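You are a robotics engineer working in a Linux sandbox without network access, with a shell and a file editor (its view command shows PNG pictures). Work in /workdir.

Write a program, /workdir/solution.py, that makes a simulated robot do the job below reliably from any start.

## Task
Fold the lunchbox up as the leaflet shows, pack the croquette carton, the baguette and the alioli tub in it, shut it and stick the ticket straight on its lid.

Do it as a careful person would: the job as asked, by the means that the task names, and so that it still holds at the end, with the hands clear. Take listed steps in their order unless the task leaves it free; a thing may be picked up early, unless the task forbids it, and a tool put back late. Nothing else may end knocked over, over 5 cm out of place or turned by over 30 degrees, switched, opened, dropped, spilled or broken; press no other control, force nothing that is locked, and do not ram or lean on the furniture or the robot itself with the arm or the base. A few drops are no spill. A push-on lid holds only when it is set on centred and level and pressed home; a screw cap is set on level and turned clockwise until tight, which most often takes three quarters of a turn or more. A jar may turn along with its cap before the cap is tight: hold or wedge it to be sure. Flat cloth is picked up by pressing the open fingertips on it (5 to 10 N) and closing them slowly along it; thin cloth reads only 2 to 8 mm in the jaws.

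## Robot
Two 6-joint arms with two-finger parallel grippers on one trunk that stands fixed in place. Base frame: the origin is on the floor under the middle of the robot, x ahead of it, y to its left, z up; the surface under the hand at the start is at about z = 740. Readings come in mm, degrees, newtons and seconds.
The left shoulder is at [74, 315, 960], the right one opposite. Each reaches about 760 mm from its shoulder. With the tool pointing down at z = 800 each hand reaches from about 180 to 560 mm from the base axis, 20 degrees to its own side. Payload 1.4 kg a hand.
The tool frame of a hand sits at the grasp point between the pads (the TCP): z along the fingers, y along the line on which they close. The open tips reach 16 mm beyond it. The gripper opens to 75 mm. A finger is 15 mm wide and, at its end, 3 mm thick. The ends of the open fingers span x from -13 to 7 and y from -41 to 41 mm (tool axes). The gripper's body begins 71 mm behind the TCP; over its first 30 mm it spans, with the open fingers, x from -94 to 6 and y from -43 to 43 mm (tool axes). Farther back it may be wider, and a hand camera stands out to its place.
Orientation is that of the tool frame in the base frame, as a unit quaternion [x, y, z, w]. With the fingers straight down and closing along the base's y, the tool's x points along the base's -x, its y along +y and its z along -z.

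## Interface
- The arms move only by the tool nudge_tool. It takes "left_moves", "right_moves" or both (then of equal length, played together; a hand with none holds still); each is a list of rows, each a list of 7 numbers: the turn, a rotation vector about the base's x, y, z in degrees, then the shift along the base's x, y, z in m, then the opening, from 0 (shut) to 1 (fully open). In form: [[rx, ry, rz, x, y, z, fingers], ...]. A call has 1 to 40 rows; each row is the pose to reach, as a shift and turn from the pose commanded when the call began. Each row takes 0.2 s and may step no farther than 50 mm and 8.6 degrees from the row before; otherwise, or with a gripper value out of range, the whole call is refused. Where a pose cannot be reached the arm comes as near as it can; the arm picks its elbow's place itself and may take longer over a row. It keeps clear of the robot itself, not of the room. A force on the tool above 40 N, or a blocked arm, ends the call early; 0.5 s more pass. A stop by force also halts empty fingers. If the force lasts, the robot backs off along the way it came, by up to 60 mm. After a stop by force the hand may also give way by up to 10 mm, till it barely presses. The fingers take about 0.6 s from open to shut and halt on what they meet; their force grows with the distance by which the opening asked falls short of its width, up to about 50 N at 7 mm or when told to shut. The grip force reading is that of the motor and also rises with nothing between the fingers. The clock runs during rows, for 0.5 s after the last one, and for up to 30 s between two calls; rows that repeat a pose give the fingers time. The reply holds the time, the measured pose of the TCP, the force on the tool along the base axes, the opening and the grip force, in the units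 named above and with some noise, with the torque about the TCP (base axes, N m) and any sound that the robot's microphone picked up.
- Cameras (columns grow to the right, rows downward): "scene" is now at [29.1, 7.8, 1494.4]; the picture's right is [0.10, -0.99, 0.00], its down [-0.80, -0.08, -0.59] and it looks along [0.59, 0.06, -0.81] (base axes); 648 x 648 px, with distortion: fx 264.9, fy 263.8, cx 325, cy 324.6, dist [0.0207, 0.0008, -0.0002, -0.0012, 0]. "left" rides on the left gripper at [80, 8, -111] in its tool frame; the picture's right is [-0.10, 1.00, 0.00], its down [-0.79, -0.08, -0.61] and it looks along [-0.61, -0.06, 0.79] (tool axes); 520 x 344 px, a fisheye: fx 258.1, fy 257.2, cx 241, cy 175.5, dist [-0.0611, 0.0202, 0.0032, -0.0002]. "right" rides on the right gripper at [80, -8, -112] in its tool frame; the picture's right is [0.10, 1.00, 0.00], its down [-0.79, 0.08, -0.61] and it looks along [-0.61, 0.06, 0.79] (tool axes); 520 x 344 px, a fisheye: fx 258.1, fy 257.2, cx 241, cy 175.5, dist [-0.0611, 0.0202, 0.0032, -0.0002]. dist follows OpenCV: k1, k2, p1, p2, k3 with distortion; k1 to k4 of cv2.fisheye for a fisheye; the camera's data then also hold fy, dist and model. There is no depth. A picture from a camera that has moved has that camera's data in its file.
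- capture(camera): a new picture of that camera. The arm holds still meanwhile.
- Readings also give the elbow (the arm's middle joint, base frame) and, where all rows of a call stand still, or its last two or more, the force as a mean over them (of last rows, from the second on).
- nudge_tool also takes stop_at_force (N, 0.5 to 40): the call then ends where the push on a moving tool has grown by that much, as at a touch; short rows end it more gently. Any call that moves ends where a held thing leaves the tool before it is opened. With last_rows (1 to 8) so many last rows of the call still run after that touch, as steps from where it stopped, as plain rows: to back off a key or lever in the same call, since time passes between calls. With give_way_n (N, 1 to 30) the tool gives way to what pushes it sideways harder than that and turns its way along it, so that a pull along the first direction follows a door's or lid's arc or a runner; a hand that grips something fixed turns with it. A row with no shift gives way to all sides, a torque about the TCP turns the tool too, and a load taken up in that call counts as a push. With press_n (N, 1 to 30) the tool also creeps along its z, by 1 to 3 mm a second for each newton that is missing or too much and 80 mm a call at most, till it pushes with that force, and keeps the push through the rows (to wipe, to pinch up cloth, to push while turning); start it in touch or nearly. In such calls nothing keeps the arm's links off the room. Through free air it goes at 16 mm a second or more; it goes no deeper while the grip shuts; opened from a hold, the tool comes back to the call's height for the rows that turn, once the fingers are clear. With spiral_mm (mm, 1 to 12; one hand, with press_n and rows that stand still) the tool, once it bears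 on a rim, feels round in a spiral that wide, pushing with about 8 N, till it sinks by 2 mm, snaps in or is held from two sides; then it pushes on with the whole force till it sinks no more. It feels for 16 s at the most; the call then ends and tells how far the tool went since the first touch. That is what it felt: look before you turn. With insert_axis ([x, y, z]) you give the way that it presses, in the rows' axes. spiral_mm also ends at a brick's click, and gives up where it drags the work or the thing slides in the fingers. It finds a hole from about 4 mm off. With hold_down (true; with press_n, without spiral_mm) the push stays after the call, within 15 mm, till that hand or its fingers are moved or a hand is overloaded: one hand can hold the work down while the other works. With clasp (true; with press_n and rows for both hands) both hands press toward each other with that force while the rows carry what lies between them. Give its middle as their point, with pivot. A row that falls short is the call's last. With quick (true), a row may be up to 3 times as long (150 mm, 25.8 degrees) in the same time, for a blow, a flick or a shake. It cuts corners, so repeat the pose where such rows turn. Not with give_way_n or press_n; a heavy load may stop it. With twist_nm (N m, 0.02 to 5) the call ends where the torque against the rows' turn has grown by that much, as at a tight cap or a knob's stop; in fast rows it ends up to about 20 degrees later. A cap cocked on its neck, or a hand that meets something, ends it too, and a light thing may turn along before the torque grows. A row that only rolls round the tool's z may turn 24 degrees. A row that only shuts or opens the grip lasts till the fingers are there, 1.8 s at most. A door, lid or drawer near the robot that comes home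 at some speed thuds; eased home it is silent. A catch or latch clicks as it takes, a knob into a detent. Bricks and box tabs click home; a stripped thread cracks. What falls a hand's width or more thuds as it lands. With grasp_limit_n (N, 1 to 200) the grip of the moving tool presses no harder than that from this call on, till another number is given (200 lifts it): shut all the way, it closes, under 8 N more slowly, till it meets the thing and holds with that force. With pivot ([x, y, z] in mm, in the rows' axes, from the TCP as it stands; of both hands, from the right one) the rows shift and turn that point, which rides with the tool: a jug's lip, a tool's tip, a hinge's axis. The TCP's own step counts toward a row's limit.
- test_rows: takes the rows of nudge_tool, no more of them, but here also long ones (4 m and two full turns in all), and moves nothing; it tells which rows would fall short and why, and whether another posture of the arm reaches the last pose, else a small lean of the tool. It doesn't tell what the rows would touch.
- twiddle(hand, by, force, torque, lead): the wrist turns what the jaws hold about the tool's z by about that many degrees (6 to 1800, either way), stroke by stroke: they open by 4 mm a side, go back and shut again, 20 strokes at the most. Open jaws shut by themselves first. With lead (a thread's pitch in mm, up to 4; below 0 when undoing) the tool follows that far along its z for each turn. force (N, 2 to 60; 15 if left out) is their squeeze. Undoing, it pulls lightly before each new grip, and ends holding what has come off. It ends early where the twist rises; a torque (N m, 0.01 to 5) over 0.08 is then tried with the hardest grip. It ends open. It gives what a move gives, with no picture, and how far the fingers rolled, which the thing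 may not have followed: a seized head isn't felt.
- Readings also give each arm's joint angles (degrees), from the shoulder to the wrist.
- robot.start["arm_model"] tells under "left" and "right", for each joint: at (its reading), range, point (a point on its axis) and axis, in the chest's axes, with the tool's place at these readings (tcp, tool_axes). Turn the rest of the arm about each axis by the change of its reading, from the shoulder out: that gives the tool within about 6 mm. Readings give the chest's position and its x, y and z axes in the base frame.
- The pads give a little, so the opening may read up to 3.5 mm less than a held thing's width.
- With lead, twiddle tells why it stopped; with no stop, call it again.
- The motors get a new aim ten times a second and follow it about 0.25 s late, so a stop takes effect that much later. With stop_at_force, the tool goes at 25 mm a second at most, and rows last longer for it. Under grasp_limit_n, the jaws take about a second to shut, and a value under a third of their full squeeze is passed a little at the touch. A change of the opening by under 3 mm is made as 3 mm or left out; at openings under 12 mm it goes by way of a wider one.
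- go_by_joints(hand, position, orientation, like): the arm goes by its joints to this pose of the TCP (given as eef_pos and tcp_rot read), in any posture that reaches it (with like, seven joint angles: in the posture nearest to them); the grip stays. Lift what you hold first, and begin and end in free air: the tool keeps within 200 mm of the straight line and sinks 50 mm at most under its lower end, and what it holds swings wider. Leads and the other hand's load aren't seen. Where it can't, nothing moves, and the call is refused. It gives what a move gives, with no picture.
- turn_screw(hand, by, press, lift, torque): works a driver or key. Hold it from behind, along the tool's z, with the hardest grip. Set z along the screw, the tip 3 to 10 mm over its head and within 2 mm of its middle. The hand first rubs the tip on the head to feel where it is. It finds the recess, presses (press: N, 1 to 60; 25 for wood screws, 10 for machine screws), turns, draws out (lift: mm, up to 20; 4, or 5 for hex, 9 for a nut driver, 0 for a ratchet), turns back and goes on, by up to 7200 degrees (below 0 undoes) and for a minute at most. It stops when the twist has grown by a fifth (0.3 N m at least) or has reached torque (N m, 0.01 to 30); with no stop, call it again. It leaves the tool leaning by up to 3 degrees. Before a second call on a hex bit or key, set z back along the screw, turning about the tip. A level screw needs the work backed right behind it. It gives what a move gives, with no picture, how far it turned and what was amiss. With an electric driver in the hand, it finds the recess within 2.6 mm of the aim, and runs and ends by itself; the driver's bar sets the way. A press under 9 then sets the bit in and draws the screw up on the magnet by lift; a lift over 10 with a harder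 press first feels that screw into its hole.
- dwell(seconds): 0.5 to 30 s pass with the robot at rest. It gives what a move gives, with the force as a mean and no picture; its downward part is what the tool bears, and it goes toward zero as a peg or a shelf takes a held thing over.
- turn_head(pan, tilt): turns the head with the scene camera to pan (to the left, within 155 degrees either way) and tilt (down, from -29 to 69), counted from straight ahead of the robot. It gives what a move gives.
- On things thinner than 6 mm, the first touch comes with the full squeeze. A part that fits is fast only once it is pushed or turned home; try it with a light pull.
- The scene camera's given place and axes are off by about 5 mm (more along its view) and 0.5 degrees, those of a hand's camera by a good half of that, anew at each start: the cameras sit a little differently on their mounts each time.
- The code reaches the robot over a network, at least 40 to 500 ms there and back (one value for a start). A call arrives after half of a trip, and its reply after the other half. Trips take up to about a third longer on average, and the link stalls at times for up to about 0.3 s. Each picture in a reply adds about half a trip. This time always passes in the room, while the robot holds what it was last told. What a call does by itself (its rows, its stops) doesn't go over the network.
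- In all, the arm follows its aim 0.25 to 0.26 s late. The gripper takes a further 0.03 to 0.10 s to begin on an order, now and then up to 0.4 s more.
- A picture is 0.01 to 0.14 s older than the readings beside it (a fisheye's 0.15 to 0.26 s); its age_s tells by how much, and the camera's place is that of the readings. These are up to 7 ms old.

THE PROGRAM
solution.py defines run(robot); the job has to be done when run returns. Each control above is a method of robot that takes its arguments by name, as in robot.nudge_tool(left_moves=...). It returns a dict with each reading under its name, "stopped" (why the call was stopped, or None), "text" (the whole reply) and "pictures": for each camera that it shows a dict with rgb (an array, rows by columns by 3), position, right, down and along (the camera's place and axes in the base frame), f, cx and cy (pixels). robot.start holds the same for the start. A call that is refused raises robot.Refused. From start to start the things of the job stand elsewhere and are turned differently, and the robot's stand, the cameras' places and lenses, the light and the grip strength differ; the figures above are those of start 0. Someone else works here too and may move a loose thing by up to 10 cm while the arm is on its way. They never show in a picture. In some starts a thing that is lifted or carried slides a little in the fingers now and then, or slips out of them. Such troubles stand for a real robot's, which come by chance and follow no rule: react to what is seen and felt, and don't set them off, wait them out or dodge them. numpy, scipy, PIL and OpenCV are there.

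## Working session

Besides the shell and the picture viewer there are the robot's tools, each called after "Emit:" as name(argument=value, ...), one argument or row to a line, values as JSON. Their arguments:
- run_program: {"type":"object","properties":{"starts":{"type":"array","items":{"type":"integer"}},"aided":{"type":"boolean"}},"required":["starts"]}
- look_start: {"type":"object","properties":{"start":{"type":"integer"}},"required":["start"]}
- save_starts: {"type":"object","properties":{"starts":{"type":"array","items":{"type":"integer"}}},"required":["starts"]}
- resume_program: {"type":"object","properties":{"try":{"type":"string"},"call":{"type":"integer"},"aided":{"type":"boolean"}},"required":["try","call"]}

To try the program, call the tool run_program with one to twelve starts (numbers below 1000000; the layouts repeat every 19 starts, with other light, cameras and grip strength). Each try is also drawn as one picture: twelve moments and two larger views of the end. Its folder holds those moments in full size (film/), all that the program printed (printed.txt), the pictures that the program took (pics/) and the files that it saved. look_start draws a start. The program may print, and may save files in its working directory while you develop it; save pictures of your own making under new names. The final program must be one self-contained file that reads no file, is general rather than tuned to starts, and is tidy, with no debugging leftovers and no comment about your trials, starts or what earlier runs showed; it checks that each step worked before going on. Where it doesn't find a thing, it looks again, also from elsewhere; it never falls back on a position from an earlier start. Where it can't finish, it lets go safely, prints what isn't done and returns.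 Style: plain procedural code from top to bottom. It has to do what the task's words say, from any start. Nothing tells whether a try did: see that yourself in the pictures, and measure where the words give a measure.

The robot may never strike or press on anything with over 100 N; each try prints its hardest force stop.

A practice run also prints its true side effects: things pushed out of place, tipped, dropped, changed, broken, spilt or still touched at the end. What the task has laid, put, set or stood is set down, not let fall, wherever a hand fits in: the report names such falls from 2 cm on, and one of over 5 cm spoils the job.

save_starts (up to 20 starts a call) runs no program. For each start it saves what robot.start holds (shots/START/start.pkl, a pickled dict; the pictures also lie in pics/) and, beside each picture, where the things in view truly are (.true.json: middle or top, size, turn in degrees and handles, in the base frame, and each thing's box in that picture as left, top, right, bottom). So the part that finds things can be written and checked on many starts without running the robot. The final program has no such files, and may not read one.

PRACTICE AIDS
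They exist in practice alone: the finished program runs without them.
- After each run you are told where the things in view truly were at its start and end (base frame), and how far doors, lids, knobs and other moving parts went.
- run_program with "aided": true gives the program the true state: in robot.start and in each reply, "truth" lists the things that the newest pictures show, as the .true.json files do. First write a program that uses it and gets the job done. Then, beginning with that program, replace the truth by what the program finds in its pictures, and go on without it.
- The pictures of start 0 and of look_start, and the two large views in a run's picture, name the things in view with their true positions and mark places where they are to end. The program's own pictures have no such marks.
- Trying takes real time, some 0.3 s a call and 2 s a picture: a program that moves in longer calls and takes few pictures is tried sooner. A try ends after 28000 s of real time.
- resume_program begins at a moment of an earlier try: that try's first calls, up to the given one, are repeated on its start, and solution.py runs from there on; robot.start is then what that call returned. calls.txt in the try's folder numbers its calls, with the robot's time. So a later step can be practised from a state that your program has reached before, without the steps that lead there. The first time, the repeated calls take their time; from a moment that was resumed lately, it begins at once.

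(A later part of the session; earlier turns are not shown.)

```bash
cd /workdir && cat src/b_model.py src/c_sight.py
```

```text
# ---------------------------------------------------------------- the lunchbox
# Its frame: u toward the lid, v to the left, z up from the table. A fold is 0 when flat and 90 when done.

def mirrored(half):
    return [(u, -v) for u, v in half[::-1]]


def make_panels():
    """Each panel's parent, a point on its crease, the crease's direction and its outline in the flat blank."""
    panels = {}
    for name, parent, u, half in (
            ("base", "table", 61.5, [(-61.5, 103.2), (61.5, 103.2)]),
            ("front", "base", -61.5, [(-113.5, 0.01), (-116.5, 7.5), (-124, 11), (-124, 99.8), (-61.5, 99.8)]),
            ("back", "base", 61.5, [(61.5, 99.8), (124.5, 99.8)]),
            ("lid", "back", 124.5, [(124.5, 91.7), (244.5, 91.7)]),
            ("tuck", "lid", 244.5, [(244.5, 87.2), (281, 87), (291, 83.5), (298.3, 76), (301, 66)])):
        panels[name] = (parent, vec(u, 0, 1.5), vec(0, np.sign(u - np.mean(half, 0)[0]), 0), half + mirrored(half))
    ear = [(65, 99.8), (65, 152.8), (69, 156.8), (106.6, 156.8), (120.4, 134), (122.5, 99.8)]
    for hand, side in SIDE.items():
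        for name, parent, v, outline in (
                ("front ear", "front", 99.8, [(-u, v) for u, v in ear[::-1]]),
                ("back ear", "back", 99.8, ear),
                ("outer", "base", 103.2, [(-62.5, 103.2), (-62.5, 166.3), (62.5, 166.3), (62.5, 103.2)]),
                ("top", hand + " outer", 166.3, [(-59, 166.3), (-59, 173.1), (59, 173.1), (59, 166.3)]),
                ("inner", hand + " top", 173.1, [(-58.3, 173.1), (-55.8, 234.3), (55.8, 234.3), (58.3, 173.1)]),
                ("wing", "lid", 91.7, [(127, 91.7), (130.6, 105.3), (140.3, 119.6), (156.4, 133), (178.6, 145.7), (219.7, 145.7), (238, 91.7)])):
            panels[hand + " " + name] = (parent, vec(0, side * v, 1.5), vec(side, 0, 0), outline if side > 0 else mirrored(outline))
    return panels


def rim(outline, step):
    """Points along an outline, and the outward direction at each."""
    corners = np.c_[outline, np.zeros(len(outline))]
    sense = np.sign(cross(corners, np.roll(corners, -1, 0))[:, 2].sum())
    points, outward = [], []
    for a, b in zip(corners, np.roll(corners, -1, 0)):
        count = int(round(norm(b - a) / step))
        points += [a + (b - a) * (k + 0.5) / count for k in range(count)]
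        outward += [sense * cross(unit(b - a), UP)] * count
    return np.array(points), np.array(outward)


def make_chart():
    """The number of the panel at each half millimetre of the flat blank."""
    chart = np.full((1280, 1280), 255, np.uint8)
    for number, panel in enumerate(PANELS.values()):
        cv2.fillPoly(chart, [np.int32((np.array(panel[3]) + 320) * 32)], number, shift=4)
    return chart


PANELS = make_panels()
RIMS = [rim(panel[3], 6) for panel in PANELS.values()]
CHART = make_chart()


def panel_frames(box, folds):
    """For each panel the turn and shift that take it from the flat blank to where it is."""
    frames = {"table": (turned(box[2]), vec(box[0], box[1], TABLE))}
    for name, (parent, crease, axis, _) in PANELS.items():
        (R0, t0), R = frames[parent], rot(axis * folds.get(name, 0.0))
        frames[name] = (R0 @ R, t0 + R0 @ (crease - R @ crease))
    return list(frames.values())[1:]


def box_rims(frames):
    return np.concatenate([(points + 1.5 * UP) @ R.T + t for (points, _), (R, t) in zip(RIMS, frames)])


def first_hit(frames, eye, directions):
    """How far each ray from the eye goes before it meets a panel, and that panel's number."""
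    depth, panel = np.full(len(directions), np.inf), np.full(len(directions), -1)
    for number, (R, t) in enumerate(frames):
        origin, d = (eye - t) @ R, directions @ R
        reach = (1.5 - origin[2]) / (d[:, 2] + 1e-12)
        cell = np.clip((origin[:2] + reach[:, None] * d[:, :2] + 320) * 2 + 0.5, 0, 1279).astype(int)
        hit = (CHART[cell[:, 1], cell[:, 0]] == number) & (reach > 0) & (reach < depth)
        depth[hit], panel[hit] = reach[hit], number
    return depth, panel


def along(*direction):
    return turned(S["box"][2]) @ vec(*direction)


def at(u, v, z):
    return above(S["box"], 0) + along(u, v, z)


def in_box(p):
    return (p - at(0, 0, 0)) @ turned(S["box"][2])


def held(camera, swing=0.0, tilt=0.0):
    return attitude(S["box"][2] + camera, swing, tilt)


def fold(name):
    return S["folds"].get(name, 0.0)


def curl_of(hand):
    return fold(hand + " top") + fold(hand + " inner")


# ---------------------------------------------------------------- the other things
# Each is kept as its middle's x and y and the heading of its length.

SIZES = {"baguette": vec(129, 41, 31), "croquette carton": vec(110, 52, 32), "alioli tub": vec(56, 56, 43),
         "ticket": vec(80, 60, 75), "feeder": vec(118, 120, 75)}


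def distance_to(name, points):
    place, size = S["things"][name], SIZES[name]
    local = (points - above(place, size[2] / 2)) @ turned(place[2])
    return norm(np.maximum(np.abs(local) - size / 2, 0)).min()


# ---------------------------------------------------------------- seeing

def project(view, points, pose=None):
    p, R = pose or view["pose"]
    x, y, z = ((points - p) @ R).T
    k = view["dist"]
    if view["model"] == "fisheye":
        r = np.hypot(x, y) + 1e-9
        angle = np.arctan2(r, z)
        scale = angle * np.polyval([*k[::-1], 1], angle ** 2) / r
        x, y = x * scale, y * scale
    else:
        x, y = x / np.maximum(z, 1), y / np.maximum(z, 1)
        r2 = x * x + y * y
        scale = np.polyval([k[4], k[1], k[0], 1], np.minimum(r2, 4)) + 2 * k[2] * y + 2 * k[3] * x
        x, y = x * scale + k[3] * r2, y * scale + k[2] * r2
    return np.c_[view["f"] * x + view["cx"], view["fy"] * y + view["cy"]]


def camera_pose(view, calibration=None):
    camera = view["camera"]
    c = S[camera]["calibration"] if calibration is None else calibration
    if camera == "scene":
        return view["position"] + view["axes"] @ c[3:], view["axes"] @ rot(c[:3])
    (p, R), (shift, turn) = true_chain(camera, view["q"], c)[:2], S[camera]["mount"]
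    return p + R @ (shift - TIP + c[9:12]), R @ rot(c[6:9]) @ turn


def block(low, high, count=4):
    return np.stack(np.meshgrid(*np.linspace(low, high, count).T), -1).reshape(-1, 3)


def hand_shapes(gap):
    """Clouds of points in the tool's frame for the two fingers, their rail, the wrist, the camera's stalk and the camera."""
    half, rail = gap / 2, max(45, gap / 2 + 18)
    finger = np.concatenate([block((max(z - 19, -80), half, z), (7, half + min(8 - 0.3 * z, 24), z), 2) for z in np.linspace(-70, 16, 7)])
    return [finger, finger * [1, -1, 1], block((-96, -rail, -100), (7, rail, -69)), block((-76, -32, -240), (-12, 32, -85)),
            block((-10, -10, -132), (75, 10, -108)), block((70, -26, -136), (106, 26, -100))]


def robot_parts(camera):
    """Clouds of points whose hulls cover the robot."""
    parts = []
    for hand in HANDS:
        p, R, joints, axes = true_chain(hand, S[hand]["q"])
        parts += [(shape - TIP) @ R.T + p for shape in hand_shapes(gap_of(hand))[:3 if hand == camera else 6]]
        arm = [*joints[1:3], joints[2] + 60 * unit(cross(joints[3] - joints[2], axes[2])), *joints[3:5]]
        if hand != camera:
            parts += [np.concatenate([block(q - 33, q + 33, 2) for q in np.linspace(a, b, 5)]) for a, b in zip(arm, arm[1:])]
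    return parts + [block((-100, y, 850), (160, y + 100, 868)) for y in range(-500, 500, 100)]


def snap(camera):
    """A picture, with its camera's pose, how light and how card-coloured it is, and what the robot hides."""
    view = dict(S["robot"].capture(camera=camera)["pictures"][camera], camera=camera, q=S[camera].get("q"))
    view["axes"] = camera_axes(view)
    view["pose"] = eye, axes = camera_pose(view)
    red, green, blue = np.log(cv2.GaussianBlur(view["rgb"].astype(np.float32), (0, 0), 0.7) + 3).transpose(2, 0, 1)
    hidden = cv2.morphologyEx(np.uint8(view["rgb"].max(2) < 20), cv2.MORPH_OPEN, np.ones((5, 5)))
    for part in robot_parts(camera):
        part = part[unit(part - eye) @ axes[:, 2] > 0.2]
        if len(part) > 2:
            cv2.fillConvexPoly(hidden, cv2.convexHull(np.int32(project(view, part).round())), 1)
    view.update(light=green, white=blue, tone=green - blue - 0.45 * (red - green), hidden=cv2.dilate(hidden, np.ones((9, 9) if camera in HANDS else (3, 3))))
    return view


def sample(image, pixels, outside=0.0):
    return map_coordinates(image, [pixels[..., 1], pixels[..., 0]], order=int(image.dtype != np.uint8), cval=outside)


def plan_view(view, key, low, high, height, step):
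    """The picture laid on a level plane, its rows along x and its columns along y, and where it is clear."""
    x, y = np.meshgrid(np.arange(low[0], high[0], step), np.arange(low[1], high[1], step), indexing="ij")
    pixels = project(view, np.c_[x.ravel(), y.ravel(), np.full(x.size, TABLE + height)]).reshape(*x.shape, 2)
    return sample(view[key], pixels), 1 - sample(view["hidden"], pixels, 1).astype(np.float32)


def find_steps(view, key, pixels, normals, reach, least, either=False):
    """For each pixel, how far along its normal the picture falls off, and whether it does so clearly."""
    offsets = np.arange(-reach - 3, reach + 3.1, 0.5)
    line = pixels[:, None] + offsets[:, None] * normals[:, None]
    beside = (normals[:, ::-1] * [1, -1])[:, None]
    profile = sum(sample(view[key], line + k * beside) for k in (-1, 0, 1)) / 3
    clear = sample(view["hidden"], line, 1) == 0
    fall = (profile[:, :-6] - profile[:, 6:]) * (clear[:, :-6] & clear[:, 6:])
    fall, offsets = np.abs(fall) if either else fall, offsets[3:-3]
    best = np.argmax((np.minimum(fall, 2 * least + 0.2 * fall) * np.exp(-0.35 * (offsets / reach) ** 2))[:, 3:-3], 1) + 3
    near = np.take_along_axis(fall, best[:, None] + np.arange(-3, 4), 1)
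    weights = np.maximum(near - 0.6 * near[:, 3:4], 0) + 1e-9
    shown = clear[:, clear.shape[1] // 2]
    return offsets[best] + 0.5 * weights @ np.arange(-3, 4) / weights.sum(1), (near[:, 3] > least) & shown, shown


def picture_normals(view, points, tangents, outward, pose=None):
    pixels = project(view, points, pose)
    normals = unit(project(view, points + tangents, pose) - pixels)[:, ::-1] * [1, -1]
    return pixels, normals * np.sign(((project(view, points + outward, pose) - pixels) * normals).sum(1))[:, None]


def match_box(view, pose, frames, reach):
    """Pairs the rims that stand out against the background with the steps in colour near them."""
    points = box_rims(frames)
    outward = np.concatenate([o @ R.T for (_, o), (R, _) in zip(RIMS, frames)])
    faces = np.concatenate([np.tile(R[:, 2], (len(o), 1)) for (_, o), (R, _) in zip(RIMS, frames)])
    tangents = cross(faces, outward)
    away = unit(cross(unit(points - pose[0]), tangents))
    away *= np.sign((away * outward).sum(1))[:, None]
    thickness = 1.5 * faces * np.clip(5 * (faces * away).sum(1), -1, 1)[:, None]
    free = (points - pose[0]) @ pose[1][:, 2] > 30
    for beyond in (2.5, 7):
        free &= first_hit(frames, pose[0], points + beyond * away - pose[0])[1] < 0
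    index = np.flatnonzero(free)
    pixels, normals = picture_normals(view, (points + thickness)[index], tangents[index], away[index], pose)
    offsets, found, shown = find_steps(view, "tone", pixels, normals, reach, 0.045)
    return dict(index=index[found], thickness=thickness[index[found]], normals=normals[found],
                pixels=(pixels + (offsets[:, None] + 0.25) * normals)[found], shown=shown.sum())


def box_errors(view, pose, points, match):
    return ((project(view, points[match["index"]] + match["thickness"], pose) - match["pixels"]) * match["normals"]).sum(1)


def improve(errors, x, spread, scale):
    """Two robust least-squares steps for unknowns x that are thought to lie within spread of zero."""
    for _ in range(2):
        e = errors(x)
        J = np.array([(errors(x + d) - e) / 0.01 for d in 0.01 * np.eye(len(x))])
        weighted = J * 0.15 / (scale ** 2 + e ** 2)
        x = x - np.linalg.solve(weighted @ J.T + np.diag(spread ** -2.0), weighted @ e + x / spread ** 2)
    return x


def search_box(view, reach, turn):
    """The place, so far and so much turned from its last, where the box as it is folded fits the card's colour best."""
    step, best = 5, (0, S["box"])
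    low = S["box"][:2] - reach
    tone, clear = plan_view(view, "tone", low - (220, 300), low + 2 * reach + (400, 300), 0, step)
    tone = np.clip(tone, 0.1, 0.24) * clear
    cells = np.stack(np.meshgrid(np.arange(-220, 400, step), np.arange(-300, 300, step), 0, indexing="ij"), -1)[:, :, 0]
    rays = (cells + above(S["box"], 0) - view["pose"][0]).reshape(-1, 3)
    for yaw in S["box"][2] + np.arange(-turn, turn + 1, 3):
        frames = panel_frames(vec(*S["box"][:2], yaw), S["folds"])
        inside = np.float32(first_hit(frames, view["pose"][0], rays)[1] >= 0).reshape(cells.shape[:2])
        score = 0
        for sign, band in ((1, inside - cv2.erode(inside, np.ones((15, 15)))), (-1, cv2.dilate(inside, np.ones((9, 9))) - inside)):
            count = cv2.matchTemplate(clear, band, cv2.TM_CCORR)
            score = score + sign * cv2.matchTemplate(tone, band, cv2.TM_CCORR) / (count + 1) - (count < 0.5 * band.sum())
        if score.max() > best[0]:
            best = (score.max(), vec(*(low + step * np.array(np.unravel_index(score.argmax(), score.shape))), yaw))
    return best[1]


def calibrate_scene():
    """Finds the flat blank, and by its outline how the scene camera sits."""
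    park(*HANDS)
    S["box"] = vec(350, 0, 0)
    view = snap("scene")
    box, x = search_box(view, 300, 48), np.zeros(9)

    def errors(x):
        return box_errors(view, camera_pose(view, x[3:]), box_rims(panel_frames(box + x[:3], {})), match)

    for reach in (6, 4, 2, 2):
        match = match_box(view, camera_pose(view, x[3:]), panel_frames(box + x[:3], {}), reach)
        x = improve(errors, x, vec(50, 50, 10, 0.4, 0.4, 0.4, 3, 3, 8), max(0.5, reach / 6))
    S["box"], S["scene"]["calibration"] = box + x[:3], x[3:]
    require((np.abs(errors(x)) < 1).sum() > max(100, 0.6 * match["shown"]), "the flat lunchbox was not found")
    S["seen"] = (S["box"], {})


# Places from which a hand looks at the blank: ahead, to its own side, height, turn, swing and tilt.
TOUR = [(-30, 200, 200, 20, 20, 0), (-30, 120, 190, 0, 5, 0), (-40, 0, 110, 0, 0, 0), (10, -30, 130, 0, 30, 12), (0, 60, 120, -40, 15, 0),
        (70, 90, 110, 0, 0, -20), (-20, 100, 130, 0, 40, 0), (-40, 70, 100, 90, 0, 0), (-20, 10, 130, 90, 0, 55), (-40, 50, 130, 90, 25, -25),
        (20, 110, 150, 90, 42, 0), (130, 260, 170, 80, 10, 45), (60, 340, 170, 70, 30, 0), (-60, 280, 160, 50, 10, 0)]


def fit_arm(hand, views):
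    frames, x = panel_frames(S["box"], {}), np.zeros(18)
    points = box_rims(frames)

    def errors(x):
        return np.concatenate([box_errors(v, camera_pose(v, USUAL_CALIBRATION + x), points, m) for v, m in zip(views, matches)])

    for reach in (40, 30, 20, 12, 6, 3, 3):
        matches = [match_box(v, camera_pose(v, USUAL_CALIBRATION + x), frames, reach) for v in views]
        x = improve(errors, x, CALIBRATION_SPREAD, max(0.7, reach / 6))
    probe("arm", x.round(1), (np.abs(errors(x)) < 1).sum(), sum(m["shown"] for m in matches))
    require((np.abs(errors(x)) < 1).sum() > 0.5 * sum(m["shown"] for m in matches), "its pictures do not fit the flat lunchbox")
    S[hand].update(calibration=USUAL_CALIBRATION + x, calibrated=True)


def calibrate_arm(hand):
    """Has the hand look at the flat blank from many places, to learn where its fingertips and camera really are."""
    s, box, views = SIDE[hand], S["box"], []
    centre = vec(np.clip(box[0], 355, 400), np.clip(box[1], -50, 50), TABLE)
    for ahead, aside, height, turn, swing, tilt in TOUR:
        go(hand, way(centre + vec(ahead, s * aside, height), attitude(180 - s * turn, swing, s * tilt), speed=250), way(rows=3))
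        views.append(snap(hand))
    calibrate_scene()
    require(norm(S["box"] - box) < 2.5, "the lunchbox was moved meanwhile")
    fit_arm(hand, views)
```

```bash
cd /workdir && cat src/c_track.py src/h_run.py; cat mk.py; cat dev.py
```

```text
# ---------------------------------------------------------------- following the lunchbox

def add_rays(view):
    """Gives a view a grid of rays around the lunchbox, with how card-like it is along each and how its light steps between them."""
    eye, axes = view["pose"]
    step = 0.4 if view["camera"] == "scene" else 1.3
    a, b = np.mgrid[-60:60:step, -60:60:step]
    angle = np.hypot(a, b) + 1e-9
    rays = np.stack([a / angle * sin(angle), b / angle * sin(angle), cos(angle)], -1) @ axes.T
    used = norm(cross(rays, at(50, 0, 0) - eye)) < 320
    used[used] = sample(view["hidden"], project(view, eye + 500 * rays[used]), 1) == 0
    rays, index = rays[used], np.cumsum(used).reshape(used.shape) - 1
    pairs = np.concatenate([np.stack([i[:-1], i[1:]])[:, u[:-1] & u[1:]] for i, u in ((index, used), (index.T, used.T))], 1)
    tone, light = (sample(view[key], project(view, eye + 500 * rays)) for key in ("tone", "light"))
    on_card = first_hit(panel_frames(S["box"], S["folds"]), eye, rays)[1] >= 0
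    least = np.clip(np.percentile(np.r_[tone[on_card], 0.24], 70) - 0.07, 0.145, 0.22)
    return dict(view, rays=rays, lights=light, pairs=pairs, cardness=np.clip((tone - least) / 0.04, -1, 1),
                contrast=np.minimum(np.abs(light[pairs[0]] - light[pairs[1]]) / 0.6, 1) - 0.2)


def misfit(views, box, folds):
    """Low when the panels cover all that is card, are evenly lit, and end where the light steps."""
    frames, total = panel_frames(box, folds), 0
    for view in views:
        panel = first_hit(frames, view["pose"][0], view["rays"])[1]
        total -= view["contrast"][np.not_equal(*panel[view["pairs"]])].sum()
        panel, light, cardness = (a[panel >= 0] for a in (panel, view["lights"], view["cardness"]))
        mean = np.bincount(panel, light, 1) / (np.bincount(panel, None, 1) + 1e-9)
        total += (0.75 * np.minimum(np.abs(light - mean[panel]), 0.4) - 0.06 - cardness).sum()
    return total


def place_roughly(views):
    steps = np.r_[np.eye(3), -np.eye(3)] * (1, 1, 0.4)
    least = misfit(views, S["box"], S["folds"])
    for size in (10, 4):
        for _ in range(12):
            scores = [misfit(views, S["box"] + size * step, S["folds"]) for step in steps]
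            if min(scores) > least - 10:
                break
            least, S["box"] = min(scores), S["box"] + size * steps[np.argmin(scores)]


def fold_roughly(views, name):
    def score(angle):
        return misfit(views, S["box"], {**S["folds"], name: angle}) + 0.05 * abs(angle - fold(name))

    top = 45 if name == "base" else 109 if name.endswith(("ear", "wing", "tuck", "inner")) else 91
    angle = min((fold(name), *range(0, top, 6)), key=score)
    S["folds"][name] = min(np.clip(angle + vec(0, -2, 2), 0, top), key=score)


def fit_box(views, names):
    """Fits the place and the folds to the box's outline, and tells which share of that outline is found."""
    def state(x):
        return box + x[:3], {**folds, **{name: folds[name] + change for name, change in zip(folds, x[3:])}}

    def poses(x):
        return [(p + R @ c[3:], R @ rot(c[:3])) for (p, R), c in zip((v["pose"] for v in views), x[3 + len(folds):].reshape(-1, 6))]

    def errors(x):
        points = box_rims(panel_frames(*state(x)))
        return np.concatenate([box_errors(v, pose, points, m) * v["sharpness"] for v, pose, m in zip(views, poses(x), matches)])

    box, folds = S["box"], S["folds"]
    spread = np.concatenate([(10, 10, 5), [6 if name in names else 2 for name in folds],
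                             *[np.repeat((0.02, 0.2) if v["camera"] == "scene" else (0.25, 0.8), 3) for v in views]])
    x = np.zeros(len(spread))
    for v in views:
        v["sharpness"] = 1 if v["camera"] == "scene" else 0.4
    for reach in (3, 2, 1.5):
        matches = [match_box(v, pose, panel_frames(*state(x)), reach / v["sharpness"]) for v, pose in zip(views, poses(x))]
        x = improve(errors, x, spread, 0.5)
    S["box"], S["folds"] = state(x)
    return (np.abs(errors(x)) < 1).sum() / (20 + sum(m["shown"] for m in matches))


def fit_views(names, rounds):
    take(S["robot"].dwell(seconds=0.5))
    views = [add_rays(snap(camera)) for camera in ("scene", *HANDS) if camera == "scene" or norm(S[camera]["force"][:3]) < 4]
    for name in names:
        fold_roughly(views, name)
    for _ in range(rounds):
        place_roughly(views)
        for name in names:
            fold_roughly(views, name)
    share = fit_box(views, names)
    probe("share", round(share, 2))
    require(share > 0.5, "the lunchbox is not where and as it should be")
    S["seen"] = (S["box"], dict(S["folds"]))


def look(*names):
    """Sees where the lunchbox is and how far the named panels are folded."""
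    before = S["box"]
    fit_views(names, 1)
    require(norm(S["box"] - before) < 25, "the lunchbox has moved")


def survey():
    """Looks for the lunchbox afresh, and from three sides at every panel that has been worked on."""
    names = [name for name in PANELS if name in S["folds"]]
    S["box"], S["folds"] = S["seen"][0], {**S["folds"], **{name: S["seen"][1].get(name, 0.0) for name in names}}
    S["box"] = search_box(snap("scene"), 160, 45)
    move({hand: [hover(hand, at(-50, SIDE[hand] * 240, 240), attitude(180 - 35 * SIDE[hand], 5), 75)] for hand in HANDS})
    fit_views(names, 2)


# ---------------------------------------------------------------- finding the other things

# What sets each off from its ground, how high its outline lies, and how square that outline is.
LOOKS = {"baguette": ("tone", 16, 2.6), "croquette carton": ("white", 32, 20), "alioli tub": ("white", 43, 2), "ticket": ("white", 75, 20)}


def slopes(image):
    return np.array(np.gradient(cv2.GaussianBlur(np.float32(image), (0, 0), 1)))


def match_thing(view, name, middle, reach, yaws, step, raised=0.0):
    """The place within reach where the picture's slopes follow the thing's outline best, and how well (up to 1)."""
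    (key, height, power), size = LOOKS[name], SIZES[name]
    low, margin = middle[:2] - reach - 72, int(72 / step)
    plan, clear = plan_view(view, key, low, middle[:2] + reach + 73, height + raised, step)
    clear = cv2.erode(clear, np.ones((3, 3)))
    field = slopes(plan) / step
    field *= clear / np.hypot(np.hypot(*field), 0.015)
    cells, best = step * np.moveaxis(np.mgrid[-margin:margin + 1, -margin:margin + 1], 0, -1), (-1, middle)
    for yaw in yaws:
        radius = (np.abs(cells @ turned(yaw)[:2, :2] / size[:2] * 2) ** power).sum(-1) ** (1 / power)
        outline = slopes(np.clip(0.5 + (1 - radius) * size[1] / 2 / step, 0, 1))
        weight = np.hypot(*outline)
        score = sum(cv2.matchTemplate(f, o, cv2.TM_CCORR) for f, o in zip(field, outline))
        score /= 0.8 * cv2.matchTemplate(clear, weight, cv2.TM_CCORR) + 0.2 * weight.sum()
        if score.max() > best[0]:
            best = (score.max(), vec(*(low + step * (margin + np.array(np.unravel_index(score.argmax(), score.shape)))), yaw))
    return best


def find_thing(view, name, middle, reach, turn, raised=0.0):
    turns = np.zeros(1) if name == "alioli tub" else np.linspace(-1, 1, 31)
    place = match_thing(view, name, middle, reach, middle[2] + turn * turns, 2, raised)[1]
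    return match_thing(view, name, place, 4, place[2] + 5 * turns[::2], 1, raised)


# ---------------------------------------------------------------- the job

def latched(hand):
    return fold(hand + " outer") > 80 and curl_of(hand) > 165


# What is to be done, the step that does it with its argument, and how to tell that it is done.
STEPS = [("find the lunchbox", calibrate_scene, (), lambda: "seen" in S),
         *[("calibrate the " + hand + " arm", calibrate_arm, (hand,), lambda hand: "calibrated" in S[hand]) for hand in HANDS],
         ("make room", clear_table, (), lambda: "station" in S and not in_the_way()),
         *[("fold the " + hand + " back ear", fold_back_ear, (hand,), lambda hand: fold(hand + " back ear") > 78) for hand in HANDS],
         ("crease the back wall", crease_back_wall, (), lambda: fold("back") > 26),
         ("crease the front wall", crease_front_wall, (), lambda: fold("front") > 66),
         *[("fold the " + hand + " front ear", fold_front_ear, (hand,), lambda hand: fold(hand + " front ear") > 75) for hand in HANDS[::-1]],
         *[("crease the " + hand + " side", crease_side, (hand,), lambda hand: fold(hand + " outer") > 22) for hand in HANDS],
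         ("close the right side", close_right_side, (), lambda: latched("right")),
         ("close the left side", close_left_side, (), lambda: latched("left")),
         *[("pack the " + name, pack, (name,), lambda name: name in S["packed"]) for name in FOODS],
         ("fold the lid's flaps", crease_lid_flaps, (), lambda: min(fold("left wing"), fold("right wing"), fold("tuck")) > 62),
         ("crease the lid", crease_lid, (), lambda: lid_lean() > 33),
         ("shut the lid", shut_lid, (), lambda: lid_lean() > 84),
         ("stick the ticket on", stick_ticket, (), lambda: "stuck" in S)]


def withdraw():
    """Sets down what is held, lets go and takes both hands clear."""
    S.update(braced={}, anchor=None)
    for hand in HANDS:
        relax(hand)
    if S["held"] and holds(S["held"][0]):
        lift("left", 110)
        put_on_table()
    S["held"] = None
    for hand in sorted(HANDS, key=lambda hand: -tip_pose(hand)[0][2]):
        go(hand, way(tip_pose(hand)[0] + 2 * UP, gap=min(75, gap_of(hand) + 25), rows=3), squeeze=200)
        lift(hand, max(130, tip_pose(hand)[0][2] - TABLE + 30))
    park(*HANDS)


def perform(task, step, arguments, done):
    """Tries a step up to four times, each time after a new look at everything, and tells whether it is done."""
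    for attempt in range(4):
        S["attempt"] = attempt
        try:
            if attempt:
                withdraw()
                survey()
            if not done(*arguments):
                step(*arguments)
            if done(*arguments):
                return True
            print(task + ": it did not take")
        except (Trouble, S["robot"].Refused) as trouble:
            print(task + ":", trouble)
    return False


def run(robot):
    setup(robot)
    for number, step in enumerate(STEPS):
        if not perform(*step):
            print("Not done:", ", ".join(task for task, *_ in STEPS[number:]))
            break
    try:
        withdraw()
    except (Trouble, robot.Refused) as trouble:
        print("The hands could not be taken clear:", trouble)
import sys,glob,base64,pickle,argparse,re
p=argparse.ArgumentParser(); p.add_argument('--first',type=int,default=0); p.add_argument('--last',type=int,default=99); p.add_argument('--run'); p.add_argument('--cheat',default=''); p.add_argument('--trouble',type=int,default=99); p.add_argument('--final',action='store_true')
p.add_argument('--extra'); p.add_argument('--cached',action='store_true'); a=p.parse_args(); state=''; cals={}
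if a.cached:
    import os,numpy as np
    if os.path.exists('data/calcache.pkl'): cals=pickle.load(open('data/calcache.pkl','rb'))
    for f in glob.glob('runs/*/ckpt_3.pkl'):
        c=pickle.load(open(f,'rb'))
        if 'left' not in c or 'calibrated' not in c['left']: continue
        k=c.get('key') or str(np.array(c['left']['at']).round(1).tolist())+str(round(next(v for v in pickle.load(open(f.replace('ckpt_3','data'),'rb'))['views'] if v['camera']=='left')['pic']['f'],1))
        cals[k]=[c[h]['calibration'].round(3).tolist() for h in ('left','right')]
    pickle.dump(cals,open('data/calcache.pkl','wb'))
s=''.join(open(f).read() for f in sorted(glob.glob('src/*.py')))
if a.final: s=''.join(l for l in s.splitlines(True) if not l.lstrip().startswith('probe('))
else:
    if a.first:
        b=open('runs/%s/ckpt_%d.pkl'%(a.run,a.first),'rb').read(); state=base64.b64encode(b).decode(); print('resume',a.run,'call',pickle.loads(b)['calls'])
    s+=f'\nCALS={cals}\nFIRST,LAST,MAXTROUBLE,CHEAT,STATE={a.first},{a.last},{a.trouble},{a.cheat.split(",")},"{state}"\n'+open('dev.py').read()
s+=open(a.extra).read() if a.extra else ''
compile(s,'s','exec'); open('solution.py','w').write(s)


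# ================================================================ DEV
import pickle, base64, time, traceback, copy
np.set_printoptions(precision=1, suppress=True, linewidth=220)
A=np.array
SHORT={'right front ear':'right front ear','left front ear':'left front ear','right back ear':'right back ear','left back ear':'left back ear','front wall':'front','back wall':'back','right outer wall':'right outer','left outer wall':'left outer','right wall top':'right top','left wall top':'left top','right inner wall':'right inner','left inner wall':'left inner','lid':'lid','tuck flap':'tuck','right lid wing':'right wing','left lid wing':'left wing'}
PIV={'lunchbox front wall':(-61.5,0),'lunchbox back wall':(61.5,0),'lunchbox left outer wall':(0,103.2),'lunchbox right outer wall':(0,-103.2)}
D=dict(views=[],events=[]); LOG=[]
def log(*a):
    LOG.append(' '.join(map(str,a)))
def brief(a): return ' '.join(f"{''.join(w[0] for w in k.split()).upper() if ' ' in k else k}={v:.0f}" for k,v in sorted(a.items()) if abs(v)>1.5 and not (abs(v-90)<2.5 and ('ear' in k or S['folds'].get('left inner',0)>80 and k not in('lid','tuck') and 'wing' not in k)))
def true_box(T):
    if 'lunchbox' not in T: return None
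    b=T['lunchbox']; yaw=wrapped(b['yaw']+90,180)
    k=cos(b['tilt']); P=A([(0,0)]+[PIV[n] for n in PIV if n in T],float); P[:,0]=61.5+(P[:,0]-61.5)*k
    Q=A([b['centre'][:2]]+[T[n]['pivot'][:2] for n in PIV if n in T],float)
    p,q=P-P.mean(0),Q-Q.mean(0); z=((p[:,0]-1j*p[:,1])*(q[:,0]+1j*q[:,1])).sum()+3000*np.exp(1j*np.radians(yaw))
    yaw=np.degrees(np.angle(z)); return np.r_[Q.mean(0)-turned(yaw)[:2,:2]@P.mean(0),yaw]
def gauged(x):
    a,b=S.get('gauge',(np.zeros(3),np.zeros(3)))
    return np.r_[b[:2]+turned(b[2]-a[2])[:2,:2]@(x[:2]-a[:2]),x[2]+b[2]-a[2]]
def true_state(T):
    f={SHORT[t['name'][9:]]:t['now'] for t in T.values() if 'now' in t}; x=true_box(T); things={}; more={}
    if x is not None: f['base']=float(T['lunchbox']['tilt']); x=gauged(x)
    for n in SIZES:
        if n in T: things[n]=gauged(vec(*T[n]['centre'][:2],T[n]['yaw']+90*(n=='ticket'))); more[n]=(T[n]['centre'][2]-740,T[n]['tilt'])
    return dict(box=x,folds=f,things=things,more=more)
def probe(tag,*args):
    out=['  %-9s #%d t%.0f'%(tag,S['calls'],S['last']['time'])]
    for h in args:
        if isinstance(h,str) and h in HANDS:
            p,R=tip_pose(h); g,Rg=goal_pose(h); B=turned(S['box'][2])
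            out+=[h[0],in_box(p).round().astype(int),'e',(p-g)@B,'r%.0f'%norm(rotvec(R@Rg.T)),'F',(A(S['last'][h+'_contact_force'])@B).round().astype(int),'g',gap_of(h)]
        else: out.append(h)
    if S['last'].get('truth') and 'gauge' in S:
        if tag.endswith('!'):
            e=dict(kind='probe',args=(tag,),before=state(),first=len(D['views']),step=S.get('step')); [snap(c) for c in ('scene',)+HANDS]; e.update(last=len(D['views']),truth=true_state(S['T']),after=e['before']); D['events'].append(e)
        t=true_state({**{t['name']:t for t in S['last']['truth']},**S['T']}); out+=['|','' if t['box'] is None else t['box']-S['box'],brief(t['folds'])]
    log(*out)
class Counting:
    def __init__(s,r): s.r=r; s.start=r.start; s.Refused=r.Refused
    def __getattr__(s,n):
        f=getattr(s.r,n)
        def g(**k):
            S['calls']+=1; r=f(**k)
            if n=='capture': S['T'].update({t['name']:t for t in r.get('truth') or []})
            else:
                S['T']={}
                for l in r['text'].split('\n'):
                    if l.startswith(('heard','stopped')) or 'out of reach' in l: log('    >> #%d'%S['calls'],l[:90])
            return r
        return g
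_snap=snap
def snap(camera):
    v=_snap(camera)
    pic={k:v[k] for k in ('position','right','down','along','f','fy','cx','cy','dist','model')}; pic['rgb']=cv2.imencode('.png',v['rgb'],[cv2.IMWRITE_PNG_COMPRESSION,1])[1]
    D['views'].append(dict(camera=camera,pic=pic,q={h:S[h]['q'] for h in HANDS},gaps={h:gap_of(h) for h in HANDS},call=S['calls']))
    return v
def state(): return copy.deepcopy({k:v for k,v in S.items() if k not in('robot','last','T')})
def recorded(kind,real,cheat):
    def f(*args,**kw):
        if S.get('inside'): return real(*args,**kw)
        e=dict(kind=kind,args=args,before=state(),first=len(D['views']),step=S.get('step')); D['events'].append(e); S['inside']=1; t0=time.process_time(); r=None
        try:
            if kind in CHEAT or real is None:
                take(S['robot'].dwell(seconds=0.5))
                for c in ('scene',)+HANDS: snap(c)
                return cheat(true_state(S['T']),*args)
            r=real(*args,**kw); return r
        finally:
            S['inside']=0; t=true_state(S['T']); e.update(last=len(D['views']),truth=t,after=state())
            if kind in('look','survey'):
                log(' ',kind,'e%d #%d'%(len(D['events'])-1,S['calls']),S['box'],'moved',S['box']-e['before']['box'],brief(S['folds']),*(['| ERR',S['box']-t['box'],' '.join('%s%+.0f'%(k,fold(k)-v) for k,v in t['folds'].items() if abs(fold(k)-v)>3)] if kind not in CHEAT and t['box'] is not None else []),'%.1fs'%(time.process_time()-t0))
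            else:
                log(' ',kind,*args,'e%d #%d'%(len(D['events'])-1,S['calls']),r,*['%s%s'%(n[:3],p.round().astype(int))+('' if n not in t['things'] else ' err%s z%.0f t%.0f'%(np.r_[(p-t['things'][n])[:2],wrapped(p[2]-t['things'][n][2],180)*(n!='alioli tub')],*t['more'][n])) for n,p in S['things'].items() if n!='feeder' and (not args or n in args)])
            if kind=='look' and S['packed']: log('     in box',*['%s%s y%.0f z%.0f t%.0f'%(n[:3],in_box(above(p,0))[:2].round(),wrapped(p[2]-S['box'][2]-90*(n!='ticket'),180),*t['more'][n]) for n,p in t['things'].items() if norm(in_box(above(p,0)))<130])
    return f
def cheat_look(t):
    if t['box'] is not None: S['box']=t['box']
    S['folds'].update(t['folds'])
def cheat_things(t,*a):
    S['things'].update(t['things']); p=S['things']['ticket']; S['things']['feeder']=p+43*vec(cos(p[2]),sin(p[2]),0)
look=recorded('look',globals().get('look'),cheat_look); survey=recorded('survey',globals().get('survey'),cheat_look)
_things=recorded('things',globals().get('find_things'),cheat_things); spot=recorded('spot',globals().get('spot'),cheat_things)
def find_things():
    park(*HANDS); _things()
_scene=calibrate_scene
def calibrate_scene():
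    _scene(); t=true_box(S['T'])
    if t is not None: S['gauge']=(t,S['box'])
    log('  scene',S['box'],t,S['scene']['calibration'])
STEPS[0]=(STEPS[0][0],calibrate_scene,*STEPS[0][2:])
_setup=setup
def setup(robot):
    if STATE: S.update(pickle.loads(base64.b64decode(STATE))); S.update(robot=Counting(robot),last=robot.start,T={}); [S[h].setdefault('unsure',False) for h in HANDS]
    else:
        _setup(Counting(robot)); S.update(calls=0,T={},key=str(A(S['left']['at']).round(1).tolist())+str(round(robot.start['pictures']['left']['f'],1)))
        for h,c in zip(HANDS,CALS.get(S['key'],())): S[h].update(calibration=A(c),calibrated=True)
_perform=perform; _print=print
def print(*a):
    log('!!',*a); _print('#%d'%S['calls'],*a); S['troubles']=S.get('troubles',0)+1
    if S['troubles']>MAXTROUBLE: raise SystemError('enough')
def perform(*step):
    i=[s[0] for s in STEPS].index(step[0])
    if i<FIRST: return True
    S['step']=i; S['troubles']=0; pickle.dump(state(),open('ckpt_%d.pkl'%i,'wb'))
    if i>LAST: raise SystemError('last step')
    log('=====',i,step[0],'#%d'%S['calls'],'t%.0f'%S['last']['time']); return _perform(*step)
_run=run
def run(robot):
    try: _run(robot)
    except SystemError as e: _print('END',e,S['step'])
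    except Exception: log(traceback.format_exc()); _print(traceback.format_exc()[-400:])
    finally:
        open('log.txt','w').write('\n'.join(LOG)+'\n'); pickle.dump(D,open('data.pkl','wb'))
```

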